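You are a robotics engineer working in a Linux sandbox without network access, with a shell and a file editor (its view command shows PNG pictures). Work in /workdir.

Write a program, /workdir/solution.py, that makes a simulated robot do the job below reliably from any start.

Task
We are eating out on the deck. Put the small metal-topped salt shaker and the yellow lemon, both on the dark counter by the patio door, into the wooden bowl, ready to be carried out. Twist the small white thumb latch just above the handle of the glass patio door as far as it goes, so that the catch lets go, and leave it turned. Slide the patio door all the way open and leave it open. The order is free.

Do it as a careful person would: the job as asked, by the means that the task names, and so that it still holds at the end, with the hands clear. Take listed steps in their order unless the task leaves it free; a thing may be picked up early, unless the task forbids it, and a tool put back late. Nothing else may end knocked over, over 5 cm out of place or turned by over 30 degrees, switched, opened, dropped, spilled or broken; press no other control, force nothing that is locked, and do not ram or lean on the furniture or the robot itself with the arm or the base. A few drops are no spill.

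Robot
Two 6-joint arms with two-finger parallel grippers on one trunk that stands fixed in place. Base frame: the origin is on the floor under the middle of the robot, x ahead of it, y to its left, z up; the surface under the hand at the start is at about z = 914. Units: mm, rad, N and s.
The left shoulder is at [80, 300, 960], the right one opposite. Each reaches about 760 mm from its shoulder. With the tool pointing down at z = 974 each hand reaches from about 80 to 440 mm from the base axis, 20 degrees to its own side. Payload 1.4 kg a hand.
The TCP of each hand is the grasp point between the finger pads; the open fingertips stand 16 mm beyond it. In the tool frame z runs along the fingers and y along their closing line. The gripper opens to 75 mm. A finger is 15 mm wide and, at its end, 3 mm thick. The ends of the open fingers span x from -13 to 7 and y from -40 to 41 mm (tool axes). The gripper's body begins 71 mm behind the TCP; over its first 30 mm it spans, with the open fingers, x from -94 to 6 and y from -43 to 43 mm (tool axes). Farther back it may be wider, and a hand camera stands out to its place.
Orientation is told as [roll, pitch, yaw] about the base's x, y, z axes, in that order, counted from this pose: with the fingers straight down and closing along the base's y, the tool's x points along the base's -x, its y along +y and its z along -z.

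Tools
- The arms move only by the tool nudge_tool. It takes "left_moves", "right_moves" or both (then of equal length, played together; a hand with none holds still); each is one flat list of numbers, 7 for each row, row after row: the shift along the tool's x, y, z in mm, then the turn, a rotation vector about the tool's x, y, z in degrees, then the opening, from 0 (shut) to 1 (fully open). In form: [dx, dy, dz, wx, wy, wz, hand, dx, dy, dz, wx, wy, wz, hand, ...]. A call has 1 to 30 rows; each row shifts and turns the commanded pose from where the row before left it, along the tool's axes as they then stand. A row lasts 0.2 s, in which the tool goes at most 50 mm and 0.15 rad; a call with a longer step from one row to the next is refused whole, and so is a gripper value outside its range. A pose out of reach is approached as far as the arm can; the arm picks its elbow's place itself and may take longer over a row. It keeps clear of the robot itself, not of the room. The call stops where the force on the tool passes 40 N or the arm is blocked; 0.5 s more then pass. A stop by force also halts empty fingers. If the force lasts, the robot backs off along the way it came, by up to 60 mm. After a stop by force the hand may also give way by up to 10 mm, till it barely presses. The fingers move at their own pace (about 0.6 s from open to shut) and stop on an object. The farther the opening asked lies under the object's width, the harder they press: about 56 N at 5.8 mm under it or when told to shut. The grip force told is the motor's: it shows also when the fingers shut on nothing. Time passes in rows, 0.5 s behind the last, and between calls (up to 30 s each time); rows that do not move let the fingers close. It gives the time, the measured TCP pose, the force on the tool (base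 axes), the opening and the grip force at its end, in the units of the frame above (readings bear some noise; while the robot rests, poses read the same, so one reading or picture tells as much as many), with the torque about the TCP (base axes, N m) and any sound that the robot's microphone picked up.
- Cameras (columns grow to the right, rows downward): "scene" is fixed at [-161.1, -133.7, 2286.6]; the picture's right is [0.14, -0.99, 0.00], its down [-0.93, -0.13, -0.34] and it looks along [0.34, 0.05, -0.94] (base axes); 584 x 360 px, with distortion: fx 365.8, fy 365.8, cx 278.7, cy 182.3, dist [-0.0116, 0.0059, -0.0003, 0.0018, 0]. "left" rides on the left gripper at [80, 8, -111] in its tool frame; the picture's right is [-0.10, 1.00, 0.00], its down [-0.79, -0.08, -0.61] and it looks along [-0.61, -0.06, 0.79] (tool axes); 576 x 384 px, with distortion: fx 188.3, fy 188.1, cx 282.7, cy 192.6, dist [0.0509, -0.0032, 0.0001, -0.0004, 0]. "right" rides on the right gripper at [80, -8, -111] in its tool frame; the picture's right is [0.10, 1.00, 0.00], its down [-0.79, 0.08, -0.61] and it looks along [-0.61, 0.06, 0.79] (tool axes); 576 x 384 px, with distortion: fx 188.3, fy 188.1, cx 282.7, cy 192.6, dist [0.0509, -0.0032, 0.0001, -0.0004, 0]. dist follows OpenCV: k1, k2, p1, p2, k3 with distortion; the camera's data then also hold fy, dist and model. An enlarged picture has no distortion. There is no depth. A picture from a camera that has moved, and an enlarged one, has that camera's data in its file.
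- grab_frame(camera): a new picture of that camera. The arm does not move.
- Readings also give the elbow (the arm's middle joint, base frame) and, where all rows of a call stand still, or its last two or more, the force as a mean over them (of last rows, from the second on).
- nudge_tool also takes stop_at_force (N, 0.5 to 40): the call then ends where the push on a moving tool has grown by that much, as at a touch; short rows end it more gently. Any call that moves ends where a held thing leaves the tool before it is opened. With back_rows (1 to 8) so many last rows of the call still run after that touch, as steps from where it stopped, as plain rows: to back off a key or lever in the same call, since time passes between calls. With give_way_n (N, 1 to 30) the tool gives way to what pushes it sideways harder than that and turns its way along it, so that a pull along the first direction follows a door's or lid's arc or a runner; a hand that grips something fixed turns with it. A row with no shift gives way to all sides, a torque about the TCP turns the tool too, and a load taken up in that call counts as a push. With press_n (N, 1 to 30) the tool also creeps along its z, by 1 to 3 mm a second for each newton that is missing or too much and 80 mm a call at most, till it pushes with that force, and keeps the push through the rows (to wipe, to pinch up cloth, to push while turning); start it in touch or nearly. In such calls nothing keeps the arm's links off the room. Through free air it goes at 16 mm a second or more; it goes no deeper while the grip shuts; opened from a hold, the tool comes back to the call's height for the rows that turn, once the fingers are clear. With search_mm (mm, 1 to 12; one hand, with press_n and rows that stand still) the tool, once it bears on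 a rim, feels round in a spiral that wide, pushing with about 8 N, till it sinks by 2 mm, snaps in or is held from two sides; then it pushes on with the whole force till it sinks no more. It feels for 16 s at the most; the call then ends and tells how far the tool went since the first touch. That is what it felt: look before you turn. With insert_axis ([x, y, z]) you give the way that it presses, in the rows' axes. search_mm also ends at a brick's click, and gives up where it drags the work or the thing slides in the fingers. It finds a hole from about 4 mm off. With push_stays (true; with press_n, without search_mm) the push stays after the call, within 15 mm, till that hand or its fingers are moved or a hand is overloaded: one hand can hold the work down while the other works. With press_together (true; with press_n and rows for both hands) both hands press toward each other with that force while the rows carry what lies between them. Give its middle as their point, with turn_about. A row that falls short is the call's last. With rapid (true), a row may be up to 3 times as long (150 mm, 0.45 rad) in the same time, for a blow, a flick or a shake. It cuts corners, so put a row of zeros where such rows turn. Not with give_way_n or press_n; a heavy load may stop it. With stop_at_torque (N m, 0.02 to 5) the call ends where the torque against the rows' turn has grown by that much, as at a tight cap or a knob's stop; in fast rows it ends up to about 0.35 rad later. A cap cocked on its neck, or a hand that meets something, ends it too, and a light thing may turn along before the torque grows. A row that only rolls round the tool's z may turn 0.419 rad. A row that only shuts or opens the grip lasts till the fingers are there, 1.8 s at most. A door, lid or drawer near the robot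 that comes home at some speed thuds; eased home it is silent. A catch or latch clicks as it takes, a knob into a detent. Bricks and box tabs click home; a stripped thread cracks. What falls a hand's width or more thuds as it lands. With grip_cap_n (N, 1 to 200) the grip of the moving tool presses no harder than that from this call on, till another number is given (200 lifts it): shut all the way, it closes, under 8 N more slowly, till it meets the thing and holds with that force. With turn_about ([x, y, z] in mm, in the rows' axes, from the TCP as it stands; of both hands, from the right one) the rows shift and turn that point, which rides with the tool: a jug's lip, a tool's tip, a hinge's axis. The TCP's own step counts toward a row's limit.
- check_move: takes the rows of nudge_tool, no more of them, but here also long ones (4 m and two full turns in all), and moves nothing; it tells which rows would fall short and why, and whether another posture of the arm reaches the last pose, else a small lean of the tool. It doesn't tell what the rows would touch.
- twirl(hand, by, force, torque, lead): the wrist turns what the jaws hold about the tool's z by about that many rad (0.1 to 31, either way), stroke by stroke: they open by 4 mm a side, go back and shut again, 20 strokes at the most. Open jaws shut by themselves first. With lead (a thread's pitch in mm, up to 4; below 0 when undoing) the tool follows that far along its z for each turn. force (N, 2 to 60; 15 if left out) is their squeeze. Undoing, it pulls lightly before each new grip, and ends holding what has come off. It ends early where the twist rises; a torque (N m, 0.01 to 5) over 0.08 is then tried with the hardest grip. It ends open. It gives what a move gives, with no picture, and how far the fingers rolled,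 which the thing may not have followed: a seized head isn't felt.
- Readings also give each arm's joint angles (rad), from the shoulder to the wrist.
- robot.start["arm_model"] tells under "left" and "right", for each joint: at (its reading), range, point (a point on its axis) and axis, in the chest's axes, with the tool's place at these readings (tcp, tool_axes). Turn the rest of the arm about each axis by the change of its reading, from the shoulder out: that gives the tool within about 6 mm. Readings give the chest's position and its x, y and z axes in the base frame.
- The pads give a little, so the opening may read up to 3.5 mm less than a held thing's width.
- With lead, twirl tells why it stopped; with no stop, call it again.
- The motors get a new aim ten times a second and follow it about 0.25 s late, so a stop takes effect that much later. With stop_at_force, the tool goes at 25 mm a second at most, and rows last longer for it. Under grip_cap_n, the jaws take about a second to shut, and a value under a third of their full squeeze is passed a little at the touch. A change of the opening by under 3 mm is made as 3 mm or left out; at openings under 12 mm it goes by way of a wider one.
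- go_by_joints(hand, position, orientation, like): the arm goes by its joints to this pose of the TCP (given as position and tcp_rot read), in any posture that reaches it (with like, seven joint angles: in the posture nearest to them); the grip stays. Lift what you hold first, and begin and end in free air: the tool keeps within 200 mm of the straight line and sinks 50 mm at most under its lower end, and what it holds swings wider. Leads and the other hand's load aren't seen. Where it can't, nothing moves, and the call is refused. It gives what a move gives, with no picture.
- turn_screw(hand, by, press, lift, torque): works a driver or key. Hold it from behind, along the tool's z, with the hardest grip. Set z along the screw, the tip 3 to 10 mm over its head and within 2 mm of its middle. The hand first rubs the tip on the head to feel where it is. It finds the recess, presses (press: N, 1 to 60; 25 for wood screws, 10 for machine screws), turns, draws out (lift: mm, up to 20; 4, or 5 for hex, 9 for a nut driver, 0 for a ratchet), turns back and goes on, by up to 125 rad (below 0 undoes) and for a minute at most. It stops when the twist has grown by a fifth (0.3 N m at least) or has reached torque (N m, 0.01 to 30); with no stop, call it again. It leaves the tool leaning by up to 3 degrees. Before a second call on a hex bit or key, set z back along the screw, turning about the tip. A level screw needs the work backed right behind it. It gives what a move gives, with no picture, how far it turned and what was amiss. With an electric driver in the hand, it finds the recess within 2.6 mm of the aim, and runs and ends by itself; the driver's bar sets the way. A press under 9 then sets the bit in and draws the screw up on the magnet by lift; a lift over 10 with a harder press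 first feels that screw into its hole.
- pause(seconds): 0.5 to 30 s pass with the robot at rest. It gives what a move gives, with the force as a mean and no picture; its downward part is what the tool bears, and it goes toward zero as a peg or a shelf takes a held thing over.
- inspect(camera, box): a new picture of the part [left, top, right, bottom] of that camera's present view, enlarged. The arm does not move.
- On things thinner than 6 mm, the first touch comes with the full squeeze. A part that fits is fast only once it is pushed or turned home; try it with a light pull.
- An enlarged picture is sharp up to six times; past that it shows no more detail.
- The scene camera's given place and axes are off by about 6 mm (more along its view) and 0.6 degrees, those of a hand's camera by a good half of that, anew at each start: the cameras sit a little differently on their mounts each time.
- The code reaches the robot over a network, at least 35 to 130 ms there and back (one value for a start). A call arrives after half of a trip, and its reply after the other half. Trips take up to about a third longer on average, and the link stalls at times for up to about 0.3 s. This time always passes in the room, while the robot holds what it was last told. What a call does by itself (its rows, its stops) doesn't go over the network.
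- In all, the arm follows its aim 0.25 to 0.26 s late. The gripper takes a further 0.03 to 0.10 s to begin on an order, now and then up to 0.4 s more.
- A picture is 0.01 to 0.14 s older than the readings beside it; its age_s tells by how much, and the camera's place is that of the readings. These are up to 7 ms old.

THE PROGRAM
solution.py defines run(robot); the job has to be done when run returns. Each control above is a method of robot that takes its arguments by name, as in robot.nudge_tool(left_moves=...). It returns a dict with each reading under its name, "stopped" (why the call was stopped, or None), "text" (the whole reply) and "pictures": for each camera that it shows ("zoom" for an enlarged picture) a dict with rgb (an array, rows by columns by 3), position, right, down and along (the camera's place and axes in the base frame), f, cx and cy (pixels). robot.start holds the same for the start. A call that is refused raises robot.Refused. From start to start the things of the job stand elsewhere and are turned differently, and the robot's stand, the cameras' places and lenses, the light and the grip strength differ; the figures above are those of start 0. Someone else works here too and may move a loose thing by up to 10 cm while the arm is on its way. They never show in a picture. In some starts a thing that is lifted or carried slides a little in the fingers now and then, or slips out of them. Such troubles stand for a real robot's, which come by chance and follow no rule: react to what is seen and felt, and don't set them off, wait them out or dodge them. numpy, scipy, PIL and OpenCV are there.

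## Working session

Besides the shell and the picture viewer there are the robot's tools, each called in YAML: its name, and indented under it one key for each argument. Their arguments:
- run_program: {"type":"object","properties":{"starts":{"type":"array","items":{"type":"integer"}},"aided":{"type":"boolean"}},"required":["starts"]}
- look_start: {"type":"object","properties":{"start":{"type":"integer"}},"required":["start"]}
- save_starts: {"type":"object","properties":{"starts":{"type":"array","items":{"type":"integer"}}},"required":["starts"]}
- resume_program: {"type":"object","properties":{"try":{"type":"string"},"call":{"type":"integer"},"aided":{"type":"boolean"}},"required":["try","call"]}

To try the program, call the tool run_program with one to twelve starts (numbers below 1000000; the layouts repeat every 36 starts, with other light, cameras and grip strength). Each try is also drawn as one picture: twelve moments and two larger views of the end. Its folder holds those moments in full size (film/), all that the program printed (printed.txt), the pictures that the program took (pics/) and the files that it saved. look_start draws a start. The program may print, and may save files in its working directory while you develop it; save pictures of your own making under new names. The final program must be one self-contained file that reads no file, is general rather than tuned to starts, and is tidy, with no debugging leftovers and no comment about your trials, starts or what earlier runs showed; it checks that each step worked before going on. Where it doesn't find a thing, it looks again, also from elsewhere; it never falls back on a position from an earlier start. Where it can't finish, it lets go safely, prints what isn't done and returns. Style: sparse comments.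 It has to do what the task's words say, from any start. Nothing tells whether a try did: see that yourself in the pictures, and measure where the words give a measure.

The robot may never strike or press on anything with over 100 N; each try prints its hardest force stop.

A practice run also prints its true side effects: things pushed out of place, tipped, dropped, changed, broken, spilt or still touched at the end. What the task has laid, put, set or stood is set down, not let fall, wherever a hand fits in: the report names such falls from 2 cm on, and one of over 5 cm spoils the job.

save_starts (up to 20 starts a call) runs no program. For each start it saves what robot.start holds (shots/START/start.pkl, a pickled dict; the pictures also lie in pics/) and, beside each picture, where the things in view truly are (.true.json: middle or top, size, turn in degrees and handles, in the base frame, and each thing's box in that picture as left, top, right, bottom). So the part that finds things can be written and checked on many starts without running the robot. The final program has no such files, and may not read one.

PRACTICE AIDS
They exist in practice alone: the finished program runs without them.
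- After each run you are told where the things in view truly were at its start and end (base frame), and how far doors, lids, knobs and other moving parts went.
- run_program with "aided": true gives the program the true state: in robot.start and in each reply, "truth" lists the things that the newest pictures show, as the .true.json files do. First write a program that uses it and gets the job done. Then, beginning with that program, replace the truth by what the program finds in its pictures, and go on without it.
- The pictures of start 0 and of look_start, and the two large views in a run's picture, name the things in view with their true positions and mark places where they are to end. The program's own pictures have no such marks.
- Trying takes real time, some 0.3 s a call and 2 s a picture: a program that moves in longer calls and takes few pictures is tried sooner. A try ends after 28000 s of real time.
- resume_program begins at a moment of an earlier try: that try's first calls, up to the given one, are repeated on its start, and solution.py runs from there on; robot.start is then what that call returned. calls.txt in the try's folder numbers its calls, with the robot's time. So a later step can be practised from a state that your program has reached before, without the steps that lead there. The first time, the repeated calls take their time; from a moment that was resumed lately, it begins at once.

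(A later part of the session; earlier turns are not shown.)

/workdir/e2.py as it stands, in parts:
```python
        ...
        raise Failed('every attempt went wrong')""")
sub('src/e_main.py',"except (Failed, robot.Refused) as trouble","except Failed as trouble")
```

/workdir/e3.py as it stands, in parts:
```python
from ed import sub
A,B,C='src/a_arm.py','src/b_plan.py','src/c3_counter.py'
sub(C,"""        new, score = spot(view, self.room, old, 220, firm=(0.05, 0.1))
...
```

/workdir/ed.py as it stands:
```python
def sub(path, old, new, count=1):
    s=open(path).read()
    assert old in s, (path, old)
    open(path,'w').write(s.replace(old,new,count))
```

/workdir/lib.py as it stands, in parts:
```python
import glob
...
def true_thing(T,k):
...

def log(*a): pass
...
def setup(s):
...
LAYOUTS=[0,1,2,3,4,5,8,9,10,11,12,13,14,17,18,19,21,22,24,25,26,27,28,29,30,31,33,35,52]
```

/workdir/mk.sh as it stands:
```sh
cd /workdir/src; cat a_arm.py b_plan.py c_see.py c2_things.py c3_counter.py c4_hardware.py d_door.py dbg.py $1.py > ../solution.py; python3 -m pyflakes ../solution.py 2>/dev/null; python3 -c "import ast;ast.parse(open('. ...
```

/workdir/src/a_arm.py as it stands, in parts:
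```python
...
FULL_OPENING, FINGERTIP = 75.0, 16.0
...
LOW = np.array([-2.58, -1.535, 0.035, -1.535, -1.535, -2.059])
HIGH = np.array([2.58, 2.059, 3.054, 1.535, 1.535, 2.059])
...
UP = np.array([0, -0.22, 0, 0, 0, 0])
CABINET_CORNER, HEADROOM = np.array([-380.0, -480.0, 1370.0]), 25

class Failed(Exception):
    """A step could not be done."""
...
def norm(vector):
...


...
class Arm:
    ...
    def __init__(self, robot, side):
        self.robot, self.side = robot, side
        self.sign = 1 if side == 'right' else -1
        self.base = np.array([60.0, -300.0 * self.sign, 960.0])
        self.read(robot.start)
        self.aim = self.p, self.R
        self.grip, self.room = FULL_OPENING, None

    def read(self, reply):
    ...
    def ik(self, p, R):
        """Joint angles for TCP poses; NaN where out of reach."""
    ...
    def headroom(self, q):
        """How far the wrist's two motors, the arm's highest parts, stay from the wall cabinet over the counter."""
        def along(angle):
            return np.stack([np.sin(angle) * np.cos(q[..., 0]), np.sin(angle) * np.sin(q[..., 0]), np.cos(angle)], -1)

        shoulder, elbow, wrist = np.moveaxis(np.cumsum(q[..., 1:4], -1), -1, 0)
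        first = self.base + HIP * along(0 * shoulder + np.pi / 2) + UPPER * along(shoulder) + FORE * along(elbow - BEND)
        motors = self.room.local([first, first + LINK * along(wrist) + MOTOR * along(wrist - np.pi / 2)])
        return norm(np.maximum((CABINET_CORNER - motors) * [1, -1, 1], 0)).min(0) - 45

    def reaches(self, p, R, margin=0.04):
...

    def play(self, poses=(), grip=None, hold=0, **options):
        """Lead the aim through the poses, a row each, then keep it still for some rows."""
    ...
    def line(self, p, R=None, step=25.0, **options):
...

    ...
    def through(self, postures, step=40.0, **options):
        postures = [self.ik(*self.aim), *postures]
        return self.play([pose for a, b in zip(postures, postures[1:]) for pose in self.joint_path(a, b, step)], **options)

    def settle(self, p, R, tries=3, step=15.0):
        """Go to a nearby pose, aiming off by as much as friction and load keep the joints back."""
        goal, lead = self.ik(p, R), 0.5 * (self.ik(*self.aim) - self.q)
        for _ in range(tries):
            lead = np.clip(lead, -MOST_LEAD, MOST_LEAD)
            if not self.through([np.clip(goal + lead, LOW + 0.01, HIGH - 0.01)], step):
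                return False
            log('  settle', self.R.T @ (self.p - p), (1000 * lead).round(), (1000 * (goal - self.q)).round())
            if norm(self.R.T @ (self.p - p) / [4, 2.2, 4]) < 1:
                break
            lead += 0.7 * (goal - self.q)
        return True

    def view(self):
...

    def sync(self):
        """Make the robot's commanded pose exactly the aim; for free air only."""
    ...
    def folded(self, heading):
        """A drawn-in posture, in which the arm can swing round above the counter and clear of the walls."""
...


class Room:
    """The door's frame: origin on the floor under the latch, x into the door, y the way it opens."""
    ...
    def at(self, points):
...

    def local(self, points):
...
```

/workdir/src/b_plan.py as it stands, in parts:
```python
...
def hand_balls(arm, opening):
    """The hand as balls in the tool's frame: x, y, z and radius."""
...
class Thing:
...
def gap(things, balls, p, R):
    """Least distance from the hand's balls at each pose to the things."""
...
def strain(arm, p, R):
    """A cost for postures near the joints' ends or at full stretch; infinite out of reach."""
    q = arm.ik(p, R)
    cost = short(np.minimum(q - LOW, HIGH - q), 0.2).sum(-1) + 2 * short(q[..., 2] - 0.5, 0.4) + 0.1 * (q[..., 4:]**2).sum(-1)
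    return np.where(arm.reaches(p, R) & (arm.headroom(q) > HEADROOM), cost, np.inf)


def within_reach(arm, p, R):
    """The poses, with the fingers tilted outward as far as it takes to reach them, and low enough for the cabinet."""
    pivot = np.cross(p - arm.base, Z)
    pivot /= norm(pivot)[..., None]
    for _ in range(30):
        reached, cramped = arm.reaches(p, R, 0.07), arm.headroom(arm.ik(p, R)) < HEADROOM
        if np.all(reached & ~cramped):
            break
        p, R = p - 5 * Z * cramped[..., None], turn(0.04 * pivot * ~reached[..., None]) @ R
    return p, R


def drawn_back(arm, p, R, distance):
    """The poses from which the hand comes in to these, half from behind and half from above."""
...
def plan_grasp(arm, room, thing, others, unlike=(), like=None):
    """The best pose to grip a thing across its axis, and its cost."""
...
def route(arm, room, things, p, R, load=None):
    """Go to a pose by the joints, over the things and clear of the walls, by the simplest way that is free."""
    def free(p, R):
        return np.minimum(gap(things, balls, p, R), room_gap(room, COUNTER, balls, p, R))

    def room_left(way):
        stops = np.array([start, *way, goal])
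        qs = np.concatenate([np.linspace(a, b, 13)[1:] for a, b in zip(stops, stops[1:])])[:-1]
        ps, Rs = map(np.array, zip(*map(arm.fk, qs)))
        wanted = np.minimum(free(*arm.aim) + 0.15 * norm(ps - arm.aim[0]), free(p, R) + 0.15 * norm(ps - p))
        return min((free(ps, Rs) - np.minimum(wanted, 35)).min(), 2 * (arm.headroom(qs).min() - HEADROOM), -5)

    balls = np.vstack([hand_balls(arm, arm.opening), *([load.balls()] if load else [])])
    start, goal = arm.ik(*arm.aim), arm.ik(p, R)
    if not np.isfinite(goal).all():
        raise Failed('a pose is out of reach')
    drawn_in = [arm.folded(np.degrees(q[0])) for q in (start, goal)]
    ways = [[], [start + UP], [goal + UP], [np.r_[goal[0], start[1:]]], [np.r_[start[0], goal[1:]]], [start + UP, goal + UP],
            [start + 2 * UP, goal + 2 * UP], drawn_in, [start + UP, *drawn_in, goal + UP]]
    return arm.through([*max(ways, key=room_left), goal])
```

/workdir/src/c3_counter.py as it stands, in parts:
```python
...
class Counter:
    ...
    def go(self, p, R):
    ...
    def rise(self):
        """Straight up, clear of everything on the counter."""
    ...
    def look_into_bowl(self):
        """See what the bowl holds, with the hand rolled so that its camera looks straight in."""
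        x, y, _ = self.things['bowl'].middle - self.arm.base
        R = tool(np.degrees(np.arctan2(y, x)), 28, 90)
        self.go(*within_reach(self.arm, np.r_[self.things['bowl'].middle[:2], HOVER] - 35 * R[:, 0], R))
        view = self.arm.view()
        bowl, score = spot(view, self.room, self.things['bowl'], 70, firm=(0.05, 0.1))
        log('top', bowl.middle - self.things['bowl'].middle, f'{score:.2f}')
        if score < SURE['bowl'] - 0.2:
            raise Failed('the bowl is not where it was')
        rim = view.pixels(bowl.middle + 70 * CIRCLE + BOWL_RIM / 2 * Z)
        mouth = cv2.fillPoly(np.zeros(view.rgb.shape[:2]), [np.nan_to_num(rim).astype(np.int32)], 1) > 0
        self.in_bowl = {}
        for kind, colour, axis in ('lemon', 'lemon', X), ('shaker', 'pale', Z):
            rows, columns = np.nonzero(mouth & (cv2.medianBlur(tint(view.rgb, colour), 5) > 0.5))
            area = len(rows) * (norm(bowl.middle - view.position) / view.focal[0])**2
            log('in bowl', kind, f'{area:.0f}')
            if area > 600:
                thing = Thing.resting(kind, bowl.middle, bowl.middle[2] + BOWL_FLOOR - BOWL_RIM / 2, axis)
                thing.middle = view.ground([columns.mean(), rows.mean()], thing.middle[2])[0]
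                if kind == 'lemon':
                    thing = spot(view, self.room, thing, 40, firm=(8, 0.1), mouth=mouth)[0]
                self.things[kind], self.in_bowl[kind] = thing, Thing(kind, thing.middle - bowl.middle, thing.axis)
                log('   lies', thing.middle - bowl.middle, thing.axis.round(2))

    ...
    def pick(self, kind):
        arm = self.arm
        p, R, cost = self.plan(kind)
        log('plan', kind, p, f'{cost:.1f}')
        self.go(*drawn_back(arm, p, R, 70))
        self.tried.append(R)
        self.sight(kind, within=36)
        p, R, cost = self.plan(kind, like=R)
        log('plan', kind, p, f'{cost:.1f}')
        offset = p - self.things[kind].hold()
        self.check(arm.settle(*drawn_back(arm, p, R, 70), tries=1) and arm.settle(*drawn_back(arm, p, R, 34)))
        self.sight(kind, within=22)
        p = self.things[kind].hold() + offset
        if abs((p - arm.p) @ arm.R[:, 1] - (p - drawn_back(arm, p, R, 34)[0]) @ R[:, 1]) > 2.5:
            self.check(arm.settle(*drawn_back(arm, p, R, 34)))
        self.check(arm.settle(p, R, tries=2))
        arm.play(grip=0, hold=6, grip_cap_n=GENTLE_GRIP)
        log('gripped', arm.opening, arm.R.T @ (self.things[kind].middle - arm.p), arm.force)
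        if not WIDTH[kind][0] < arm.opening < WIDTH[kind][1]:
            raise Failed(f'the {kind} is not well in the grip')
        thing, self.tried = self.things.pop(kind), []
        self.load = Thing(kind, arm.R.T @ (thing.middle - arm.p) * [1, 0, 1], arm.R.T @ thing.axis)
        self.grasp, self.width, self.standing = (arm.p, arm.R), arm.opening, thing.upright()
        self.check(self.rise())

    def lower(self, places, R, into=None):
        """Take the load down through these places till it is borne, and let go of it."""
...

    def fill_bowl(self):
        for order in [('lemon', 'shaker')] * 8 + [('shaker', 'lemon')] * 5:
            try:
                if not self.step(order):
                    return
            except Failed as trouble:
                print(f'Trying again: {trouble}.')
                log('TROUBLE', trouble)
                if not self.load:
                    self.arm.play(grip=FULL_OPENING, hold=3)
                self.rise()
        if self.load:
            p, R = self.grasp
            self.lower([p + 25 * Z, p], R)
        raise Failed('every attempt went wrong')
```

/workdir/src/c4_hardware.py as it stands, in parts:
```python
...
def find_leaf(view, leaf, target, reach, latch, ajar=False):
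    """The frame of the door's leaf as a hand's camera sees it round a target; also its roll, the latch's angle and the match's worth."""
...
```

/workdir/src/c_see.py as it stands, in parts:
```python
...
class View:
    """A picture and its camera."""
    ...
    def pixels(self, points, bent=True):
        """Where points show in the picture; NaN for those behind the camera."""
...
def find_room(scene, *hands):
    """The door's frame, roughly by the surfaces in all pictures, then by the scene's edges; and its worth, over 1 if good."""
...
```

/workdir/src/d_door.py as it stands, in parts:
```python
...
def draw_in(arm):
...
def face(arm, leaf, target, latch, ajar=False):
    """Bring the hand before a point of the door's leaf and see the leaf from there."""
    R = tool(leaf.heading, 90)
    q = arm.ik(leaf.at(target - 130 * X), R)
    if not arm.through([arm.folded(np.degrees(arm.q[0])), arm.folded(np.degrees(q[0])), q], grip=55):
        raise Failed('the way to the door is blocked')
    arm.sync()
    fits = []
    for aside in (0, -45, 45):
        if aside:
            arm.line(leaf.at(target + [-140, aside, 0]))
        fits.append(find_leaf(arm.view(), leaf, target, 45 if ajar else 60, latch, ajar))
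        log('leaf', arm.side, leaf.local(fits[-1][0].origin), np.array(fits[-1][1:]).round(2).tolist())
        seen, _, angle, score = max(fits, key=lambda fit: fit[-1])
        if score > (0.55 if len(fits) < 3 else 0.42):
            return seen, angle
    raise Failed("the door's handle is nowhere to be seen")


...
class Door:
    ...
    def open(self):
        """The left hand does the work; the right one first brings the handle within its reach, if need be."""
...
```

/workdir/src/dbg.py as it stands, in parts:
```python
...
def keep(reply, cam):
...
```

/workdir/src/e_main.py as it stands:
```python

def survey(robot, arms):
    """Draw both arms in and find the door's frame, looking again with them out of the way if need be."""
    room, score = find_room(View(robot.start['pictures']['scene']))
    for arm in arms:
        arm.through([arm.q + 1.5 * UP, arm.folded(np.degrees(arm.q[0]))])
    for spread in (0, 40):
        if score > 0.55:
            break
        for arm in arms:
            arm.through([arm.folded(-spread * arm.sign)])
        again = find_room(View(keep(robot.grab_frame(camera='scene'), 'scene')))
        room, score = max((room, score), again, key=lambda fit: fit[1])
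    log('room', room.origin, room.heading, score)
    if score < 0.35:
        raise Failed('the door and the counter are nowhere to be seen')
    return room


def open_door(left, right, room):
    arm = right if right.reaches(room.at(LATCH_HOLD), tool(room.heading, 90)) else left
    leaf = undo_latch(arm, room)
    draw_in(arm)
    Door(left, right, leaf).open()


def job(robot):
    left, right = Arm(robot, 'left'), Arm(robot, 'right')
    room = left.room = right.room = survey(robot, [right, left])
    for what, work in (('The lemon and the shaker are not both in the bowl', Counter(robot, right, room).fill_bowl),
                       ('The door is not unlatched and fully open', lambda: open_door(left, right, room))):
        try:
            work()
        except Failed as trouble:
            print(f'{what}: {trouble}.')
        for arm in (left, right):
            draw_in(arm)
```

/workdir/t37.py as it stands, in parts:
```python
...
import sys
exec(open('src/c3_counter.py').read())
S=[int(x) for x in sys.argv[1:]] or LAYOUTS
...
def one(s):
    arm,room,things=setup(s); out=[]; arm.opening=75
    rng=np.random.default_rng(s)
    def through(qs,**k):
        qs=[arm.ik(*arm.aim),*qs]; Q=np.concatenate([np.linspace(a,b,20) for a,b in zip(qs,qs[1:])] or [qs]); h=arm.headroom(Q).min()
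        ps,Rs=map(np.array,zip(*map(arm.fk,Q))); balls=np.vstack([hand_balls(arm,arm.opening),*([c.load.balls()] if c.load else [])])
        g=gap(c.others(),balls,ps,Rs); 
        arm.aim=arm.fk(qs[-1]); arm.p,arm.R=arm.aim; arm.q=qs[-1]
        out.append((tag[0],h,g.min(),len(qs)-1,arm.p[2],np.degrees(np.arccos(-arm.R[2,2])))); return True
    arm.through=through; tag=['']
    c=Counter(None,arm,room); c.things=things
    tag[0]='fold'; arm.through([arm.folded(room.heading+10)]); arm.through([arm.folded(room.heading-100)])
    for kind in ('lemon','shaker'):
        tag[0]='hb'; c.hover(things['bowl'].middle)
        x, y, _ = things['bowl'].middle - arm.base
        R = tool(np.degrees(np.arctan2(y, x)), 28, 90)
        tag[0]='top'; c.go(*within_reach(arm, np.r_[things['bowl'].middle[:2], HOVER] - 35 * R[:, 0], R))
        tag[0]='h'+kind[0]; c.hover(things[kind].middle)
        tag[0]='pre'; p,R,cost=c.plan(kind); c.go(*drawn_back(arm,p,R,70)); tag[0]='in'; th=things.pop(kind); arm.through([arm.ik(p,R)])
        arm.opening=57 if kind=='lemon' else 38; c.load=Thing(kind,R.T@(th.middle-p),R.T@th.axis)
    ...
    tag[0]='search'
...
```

View /workdir/v/a.png

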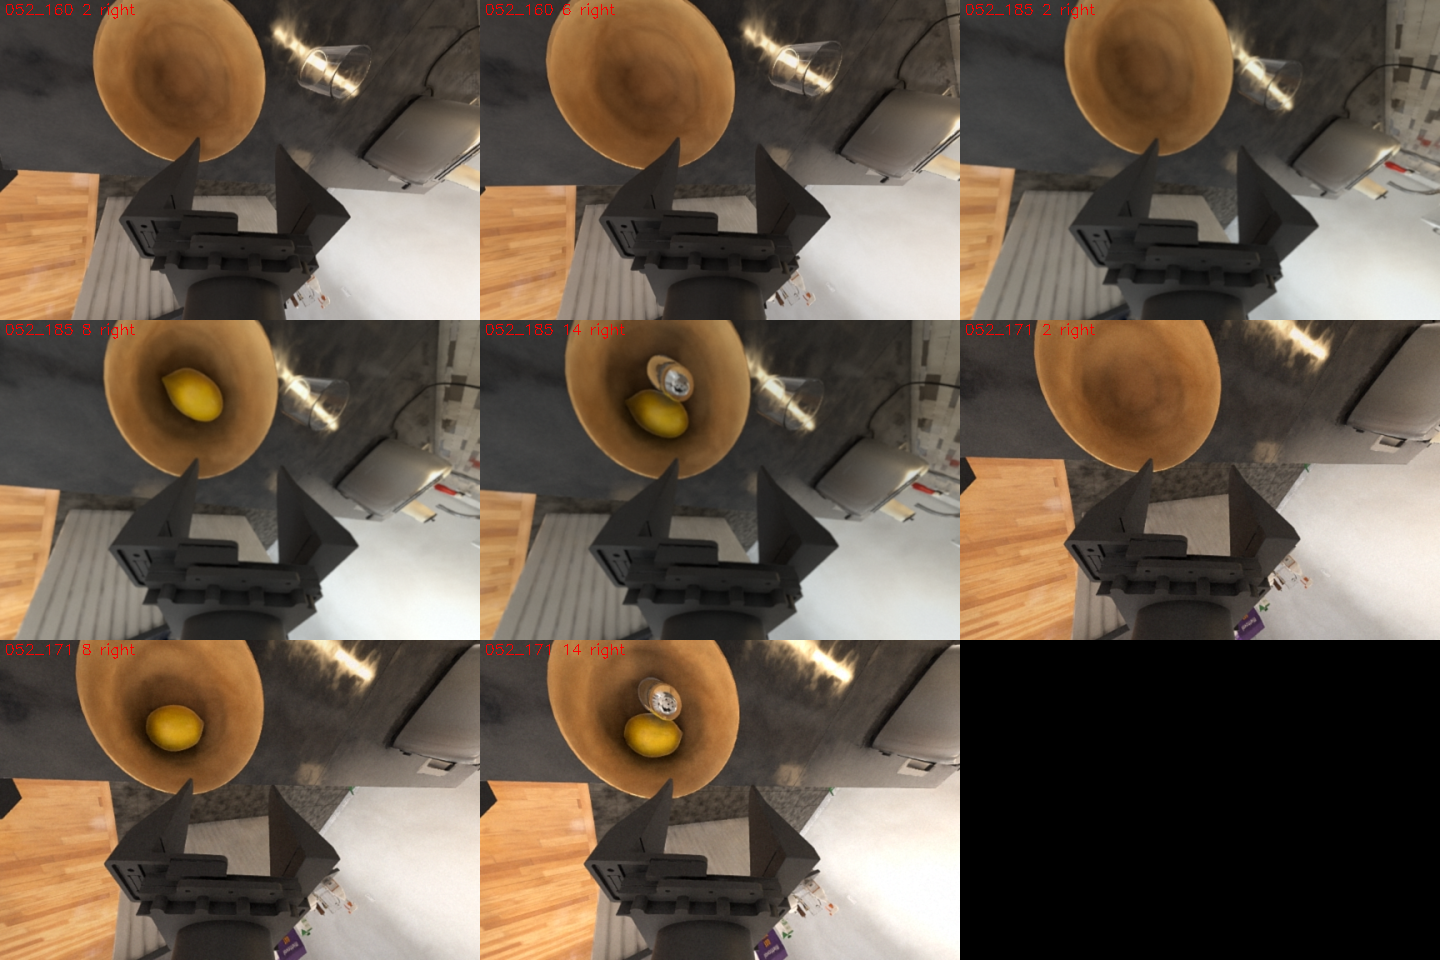

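```bash
cd /workdir && python3 - <<'EOF'
from ed import sub
sub('src/c3_counter.py',"""        self.in_bowl = {}
        for kind, colour""","""        mouth[int(view.pixels(self.arm.p + FINGERTIP * self.arm.R[:, 2])[1]) - 16:] = False
        self.in_bowl = {}
        for kind, colour""")
sub('src/c3_counter.py',"""        self.go(*drawn_back(arm, p, R, 70))
        self.tried.append(R)
""","""        self.tried.append(R)
        self.go(*drawn_back(arm, p, R, 70))
""")
sub('src/c3_counter.py',"""                if not self.load:
                    self.arm.play(grip=FULL_OPENING, hold=3)
                self.rise()
        if self.load:
""","""                self.recover()
        if self.load:
""")
sub('src/c3_counter.py',"""    def fill_bowl(self):
""","""    def recover(self):
        \"\"\"Get clear after a mishap. What stops the arm up there is the cabinet, so it then keeps lower.\"\"\"
        arm = self.arm
        if arm.stopped and arm.headroom(arm.q) < 50:
            arm.ceiling = max(arm.ceiling - 10, CEILING - 30)
        arm.sync()
        if not self.load:
            arm.play(grip=FULL_OPENING, hold=3)
        with contextlib.suppress(Failed):
            self.rise()
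        arm.sync()

    def fill_bowl(self):
""")
sub('src/a_arm.py',"CABINET_CORNER, HEADROOM = np.array([-380.0, -480.0, 1370.0]), 25","CABINET_CORNER, CEILING, HEADROOM = (-380, -480), 1370, 25")
sub('src/a_arm.py',"(CABINET_CORNER - motors)","([*CABINET_CORNER, self.ceiling] - motors)")
sub('src/a_arm.py',"        self.grip, self.room = FULL_OPENING, None","        self.grip, self.room, self.ceiling = FULL_OPENING, None, CEILING")
sub('src/a_arm.py',"        postures = [self.ik(*self.aim), *postures]\n","        postures = [self.ik(*self.aim), *np.clip(postures, LOW + 0.01, HIGH - 0.01).reshape(-1, 6)]\n" if False else "        postures = [self.ik(*self.aim), *[np.clip(q, LOW + 0.01, HIGH - 0.01) for q in postures]]\n")
sub('src/a_arm.py',"self.through([np.clip(goal + lead, LOW + 0.01, HIGH - 0.01)], step)","self.through([goal + lead], step)")
sub('src/b_plan.py',"""        reached, cramped = arm.reaches(p, R, 0.07), arm.headroom(arm.ik(p, R)) < HEADROOM
""","""        q = arm.ik(p, R)
        reached, cramped = (q[..., 2] > 0.55) & (q[..., 3] < HIGH[3] - 0.07), arm.headroom(q) < HEADROOM
""")
sub('src/b_plan.py','''    def room_left(way):
        stops = np.array([start, *way, goal])
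        qs = np.concatenate([np.linspace(a, b, 13)[1:] for a, b in zip(stops, stops[1:])])[:-1]
        ps, Rs = map(np.array, zip(*map(arm.fk, qs)))
        wanted = np.minimum(free(*arm.aim) + 0.15 * norm(ps - arm.aim[0]), free(p, R) + 0.15 * norm(ps - p))
        return min((free(ps, Rs) - np.minimum(wanted, 35)).min(), 2 * (arm.headroom(qs).min() - HEADROOM), -5)
''','''    def poses(way, count):
        stops = np.array([start, *way, goal])
        qs = np.concatenate([np.linspace(a, b, count + 1)[1:] for a, b in zip(stops, stops[1:])])[:-1]
        return map(np.array, zip(*map(arm.fk, qs)))

    def room_left(way):
        if not np.isfinite(way).all():
            return -np.inf
        ps, Rs = poses(way, 12 // (1 + len(way) // 3))
        wanted = np.minimum(free(*arm.aim) + 0.15 * norm(ps - arm.aim[0]), free(p, R) + 0.15 * norm(ps - p))
        return min((free(ps, Rs) - np.minimum(wanted, 35)).min(), 2 * (arm.headroom(arm.ik(ps, Rs)).min() - HEADROOM), -5)
''')
sub('src/b_plan.py','''            [start + 2 * UP, goal + 2 * UP], drawn_in, [start + UP, *drawn_in, goal + UP]]
''','''            [start + 2 * UP, goal + 2 * UP], drawn_in, [start + UP, *drawn_in, goal + UP]]
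    ways += [arm.ik(*within_reach(arm, *poses(way, 4))) for way in ways[:6]]
''')
s=open('src/e_main.py').read()
i=s.index('def open_door')
s='''

def survey(robot, arms):
    """Draw both arms in and find the door's frame, looking again from there if need be."""
    pictures = robot.start['pictures']
    fits = [find_room(View(pictures['scene']), View(pictures['left']))]
    for arm in arms:
        arm.through([arm.q + 1.5 * UP, arm.folded(np.degrees(arm.q[0]))])
    for heading in (-15, -50):
        if max(worth for _, worth in fits) < 0.9:
            arms[0].through([arms[0].folded(heading)])
            fits.append(find_room(View(keep(robot.grab_frame(camera='scene'), 'scene')), arms[0].view()))
    room, worth = max(fits, key=lambda fit: fit[1])
    log('room', room.origin, room.heading, worth, len(fits))
    if worth < 0.65:
        raise Failed('the door and the counter are nowhere to be seen')
    return room


'''+s[i:]
s=s.replace('''    room = left.room = right.room = survey(robot, [right, left])
''','''    try:
        room = left.room = right.room = survey(robot, [right, left])
    except Failed as trouble:
        print(f'Nothing is done: {trouble}.')
        return
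''').replace('''        for arm in (left, right):
            draw_in(arm)
''','''        for arm in (left, right):
            with contextlib.suppress(Failed):
                draw_in(arm)
''')
open('src/e_main.py','w').write(s)
EOF
sed -i "s/tag\[0\]='fold'; arm.through(\[arm.folded(room.heading+10)\])/tag[0]='in'; arm.through([arm.q+1.5*UP,arm.folded(np.degrees(arm.q[0]))]); tag[0]='fold'; arm.through([arm.folded(room.heading+10)])/" t37.py; time python3 t37.py
```

```text
0 hl:h22/g34/n1/z1074/t35 hs:h23/g50/n1/z1099/t33 rise:h25/g99/n6/z1097/t30 search:h26/g77/n2/z1074/t33
1 hl:h27/g31/n1/z1074/t33 rise:h25/g23/n7/z1100/t46 hs:h23/g50/n1/z1099/t33 rise:h28/g63/n6/z1087/t28 search:h26/g64/n2/z1079/t35
2 hl:h28/g48/n1/z1094/t42 search:h30/g90/n2/z1094/t42
3 hl:h26/g47/n1/z1099/t44 search:h30/g86/n2/z1094/t42
4 hl:h30/g32/n1/z1074/t35 search:h26/g82/n2/z1079/t35
5 hl:h24/g36/n1/z1079/t38 over:h23/g65/n1/z1094/t29 hs:h22/g46/n8/z1099/t33 rise:h26/g69/n6/z1097/t39 over:h26/g46/n2/z1099/t30 search:h26/g36/n2/z1079/t35
8 hl:h27/g31/n1/z1074/t33 search:h26/g72/n2/z1079/t35
9 hl:h26/g47/n1/z1094/t35 rise:h26/g57/n6/z1097/t39 search:h26/g75/n2/z1094/t38
10 hl:h28/g40/n1/z1084/t33 rise:h30/g39/n7/z1095/t45 rise:h25/g99/n6/z1097/t34 search:h26/g86/n2/z1079/t35
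11 hl:h24/g42/n1/z1084/t40 over:h25/g58/n2/z1094/t35 over:h25/g32/n1/z1099/t35 search:h26/g36/n2/z1079/t35
12 hl:h25/g60/n2/z1084/t38 search:h26/g38/n2/z1079/t35
13 hl:h28/g48/n1/z1094/t35 search:h30/g85/n2/z1094/t42
14 hl:h28/g48/n1/z1094/t35 search:h30/g65/n2/z1094/t42
17 
18 hl:h24/g38/n1/z1084/t40 hs:h23/g43/n8/z1094/t33 rise:h26/g51/n6/z1087/t39 carry:h22/g20/n8/z1119/t33 search:h26/g44/n2/z1079/t35
19 hl:h29/g45/n1/z1094/t42 rise:h29/g53/n6/z1097/t46 search:h30/g63/n2/z1094/t42
21 hl:h26/g48/n1/z1094/t40 hs:h28/g50/n1/z1094/t33 search:h26/g57/n2/z1094/t38
22 hl:h28/g48/n1/z1094/t42 search:h30/g71/n2/z1094/t42
24 hl:h24/g35/n1/z1079/t38 rise:h25/g72/n6/z1097/t37 carry:h17/g28/n12/z1119/t33 search:h26/g37/n2/z1079/t35
25 hl:h28/g49/n1/z1094/t38 rise:h29/g46/n6/z1097/t41 search:h30/g82/n2/z1094/t42
26 in:h19/g35/n2/z1140/t45 fold:h19/g99/n1/z1140/t45 fold:h13/g98/n1/z1140/t45 hl:h26/g32/n1/z1074/t33 rise:h25/g23/n7/z1075/t36 search:h24/g99/n2/z1074/t33
27 hl:h25/g35/n1/z1079/t33 hs:h28/g45/n1/z1094/t33 rise:h25/g71/n6/z1077/t35 search:h26/g88/n2/z1079/t35
28 hl:h26/g36/n1/z1079/t35 hs:h28/g46/n1/z1094/t33 rise:h26/g99/n6/z1097/t39 search:h27/g99/n2/z1084/t35
29 hb:h27/g60/n1/z1099/t33 hl:h26/g31/n2/z1074/t33 carry:h23/g36/n4/z1099/t33 over:h25/g55/n1/z1079/t26 hb:h25/g53/n1/z1099/t33 carry:h21/g32/n3/z1099/t33 over:h25/g32/n1/z1094/t32 search:h26/g31/n2/z1074/t33
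30 hl:h25/g60/n2/z1089/t40 rise:h26/g99/n6/z1097/t39 search:h27/g86/n2/z1084/t35
31 hl:h28/g46/n1/z1094/t35 hs:h24/g49/n1/z1099/t33 rise:h28/g99/n6/z1097/t43 search:h26/g99/n2/z1094/t38
33 hl:h28/g45/n1/z1094/t40 search:h30/g99/n2/z1094/t42
35 hl:h29/g31/n2/z1074/t35 hs:h23/g31/n4/z1094/t33 rise:h25/g46/n6/z1077/t35 carry:h24/g17/n8/z1119/t33 search:h26/g46/n2/z1074/t33
52 hl:h24/g35/n1/z1079/t38 hs:h23/g45/n8/z1094/t33 search:h26/g37/n2/z1079/t35
real	0m20.191s
user	0m34.821s
sys	0m1.311s
```

```bash
cd /workdir && python3 - <<'EOF'
from ed import sub
sub('src/d_door.py',"""        if aside:
            arm.line(leaf.at(target + [-140, aside, 0]))
        fits.append(find_leaf(arm.view(), leaf, target, 45 if ajar else 60, latch, ajar))
""","""        guess = Room(leaf.at(aside * Y), leaf.heading)
        if aside:
            arm.line(guess.at(target - 140 * X))
        fits.append(find_leaf(arm.view(), guess, target, 45 if ajar else 60, latch, ajar))
""")
EOF
sh mk.sh e_main && python3 -c "import solution"
cat > t38.py <<'EOF'
from lib import *
for s in LAYOUTS:
    arm,room,things=setup(s); g=things.pop('glass',None); out=[]
    if g is None: print(s,'no glass'); continue
    for kind in ('lemon','shaker'):
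        th=things[kind]; p,R,c=plan_grasp(arm,room,th,[t for k,t in things.items() if k!=kind])
        b=hand_balls(arm,75); out.append(f'{kind} d{norm((th.middle-g.middle)[:2]):.0f} c{c:.1f} gap {min(gap([g],b,*pose) for pose in [(p,R),drawn_back(arm,p,R,35),drawn_back(arm,p,R,70)]):.0f}')
    print(s,room.local(g.middle).round(),out)
EOF
python3 t38.py
```

```text
0 [-320. -724.  960.] ['lemon d124 c0.4 gap -2', 'shaker d248 c0.0 gap 99']
1 [-360. -756.  960.] ['lemon d165 c1.0 gap 60', 'shaker d279 c0.0 gap 99']
2 no glass
3 [-375. -756.  960.] ['lemon d187 c12.4 gap 99', 'shaker d337 c0.0 gap 99']
4 no glass
5 [-320. -794.  960.] ['lemon d183 c4.5 gap 69', 'shaker d308 c0.0 gap 99']
8 [-320. -807.  960.] ['lemon d182 c0.2 gap 92', 'shaker d385 c0.0 gap 99']
9 no glass
10 no glass
11 [-320. -810.  960.] ['lemon d190 c0.9 gap 99', 'shaker d393 c0.0 gap 99']
12 no glass
13 no glass
14 [-320. -723.  960.] ['lemon d158 c6.6 gap 41', 'shaker d298 c0.0 gap 99']
17 no glass
18 [-320. -810.  960.] ['lemon d207 c9.5 gap 47', 'shaker d273 c0.0 gap 99']
19 no glass
21 no glass
22 [-320. -805.  960.] ['lemon d179 c7.0 gap 99', 'shaker d389 c0.0 gap 99']
24 [-362. -756.  960.] ['lemon d189 c15.4 gap 94', 'shaker d301 c0.0 gap 99']
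25 no glass
26 [-373. -756.  960.] ['lemon d173 c0.4 gap 56', 'shaker d336 c0.0 gap 99']
27 no glass
28 [-320. -788.  960.] ['lemon d161 c1.0 gap 58', 'shaker d275 c0.0 gap 99']
29 [-286. -756.  960.] ['lemon d154 c1.5 gap 59', 'shaker d351 c0.0 gap 99']
30 [-320. -810.  960.] ['lemon d186 c0.4 gap 89', 'shaker d330 c0.0 gap 99']
31 [-385. -756.  960.] ['lemon d174 c3.6 gap 45', 'shaker d277 c0.0 gap 99']
33 [-367. -756.  960.] ['lemon d207 c2.0 gap 99', 'shaker d365 c0.0 gap 99']
35 no glass
52 no glass
```

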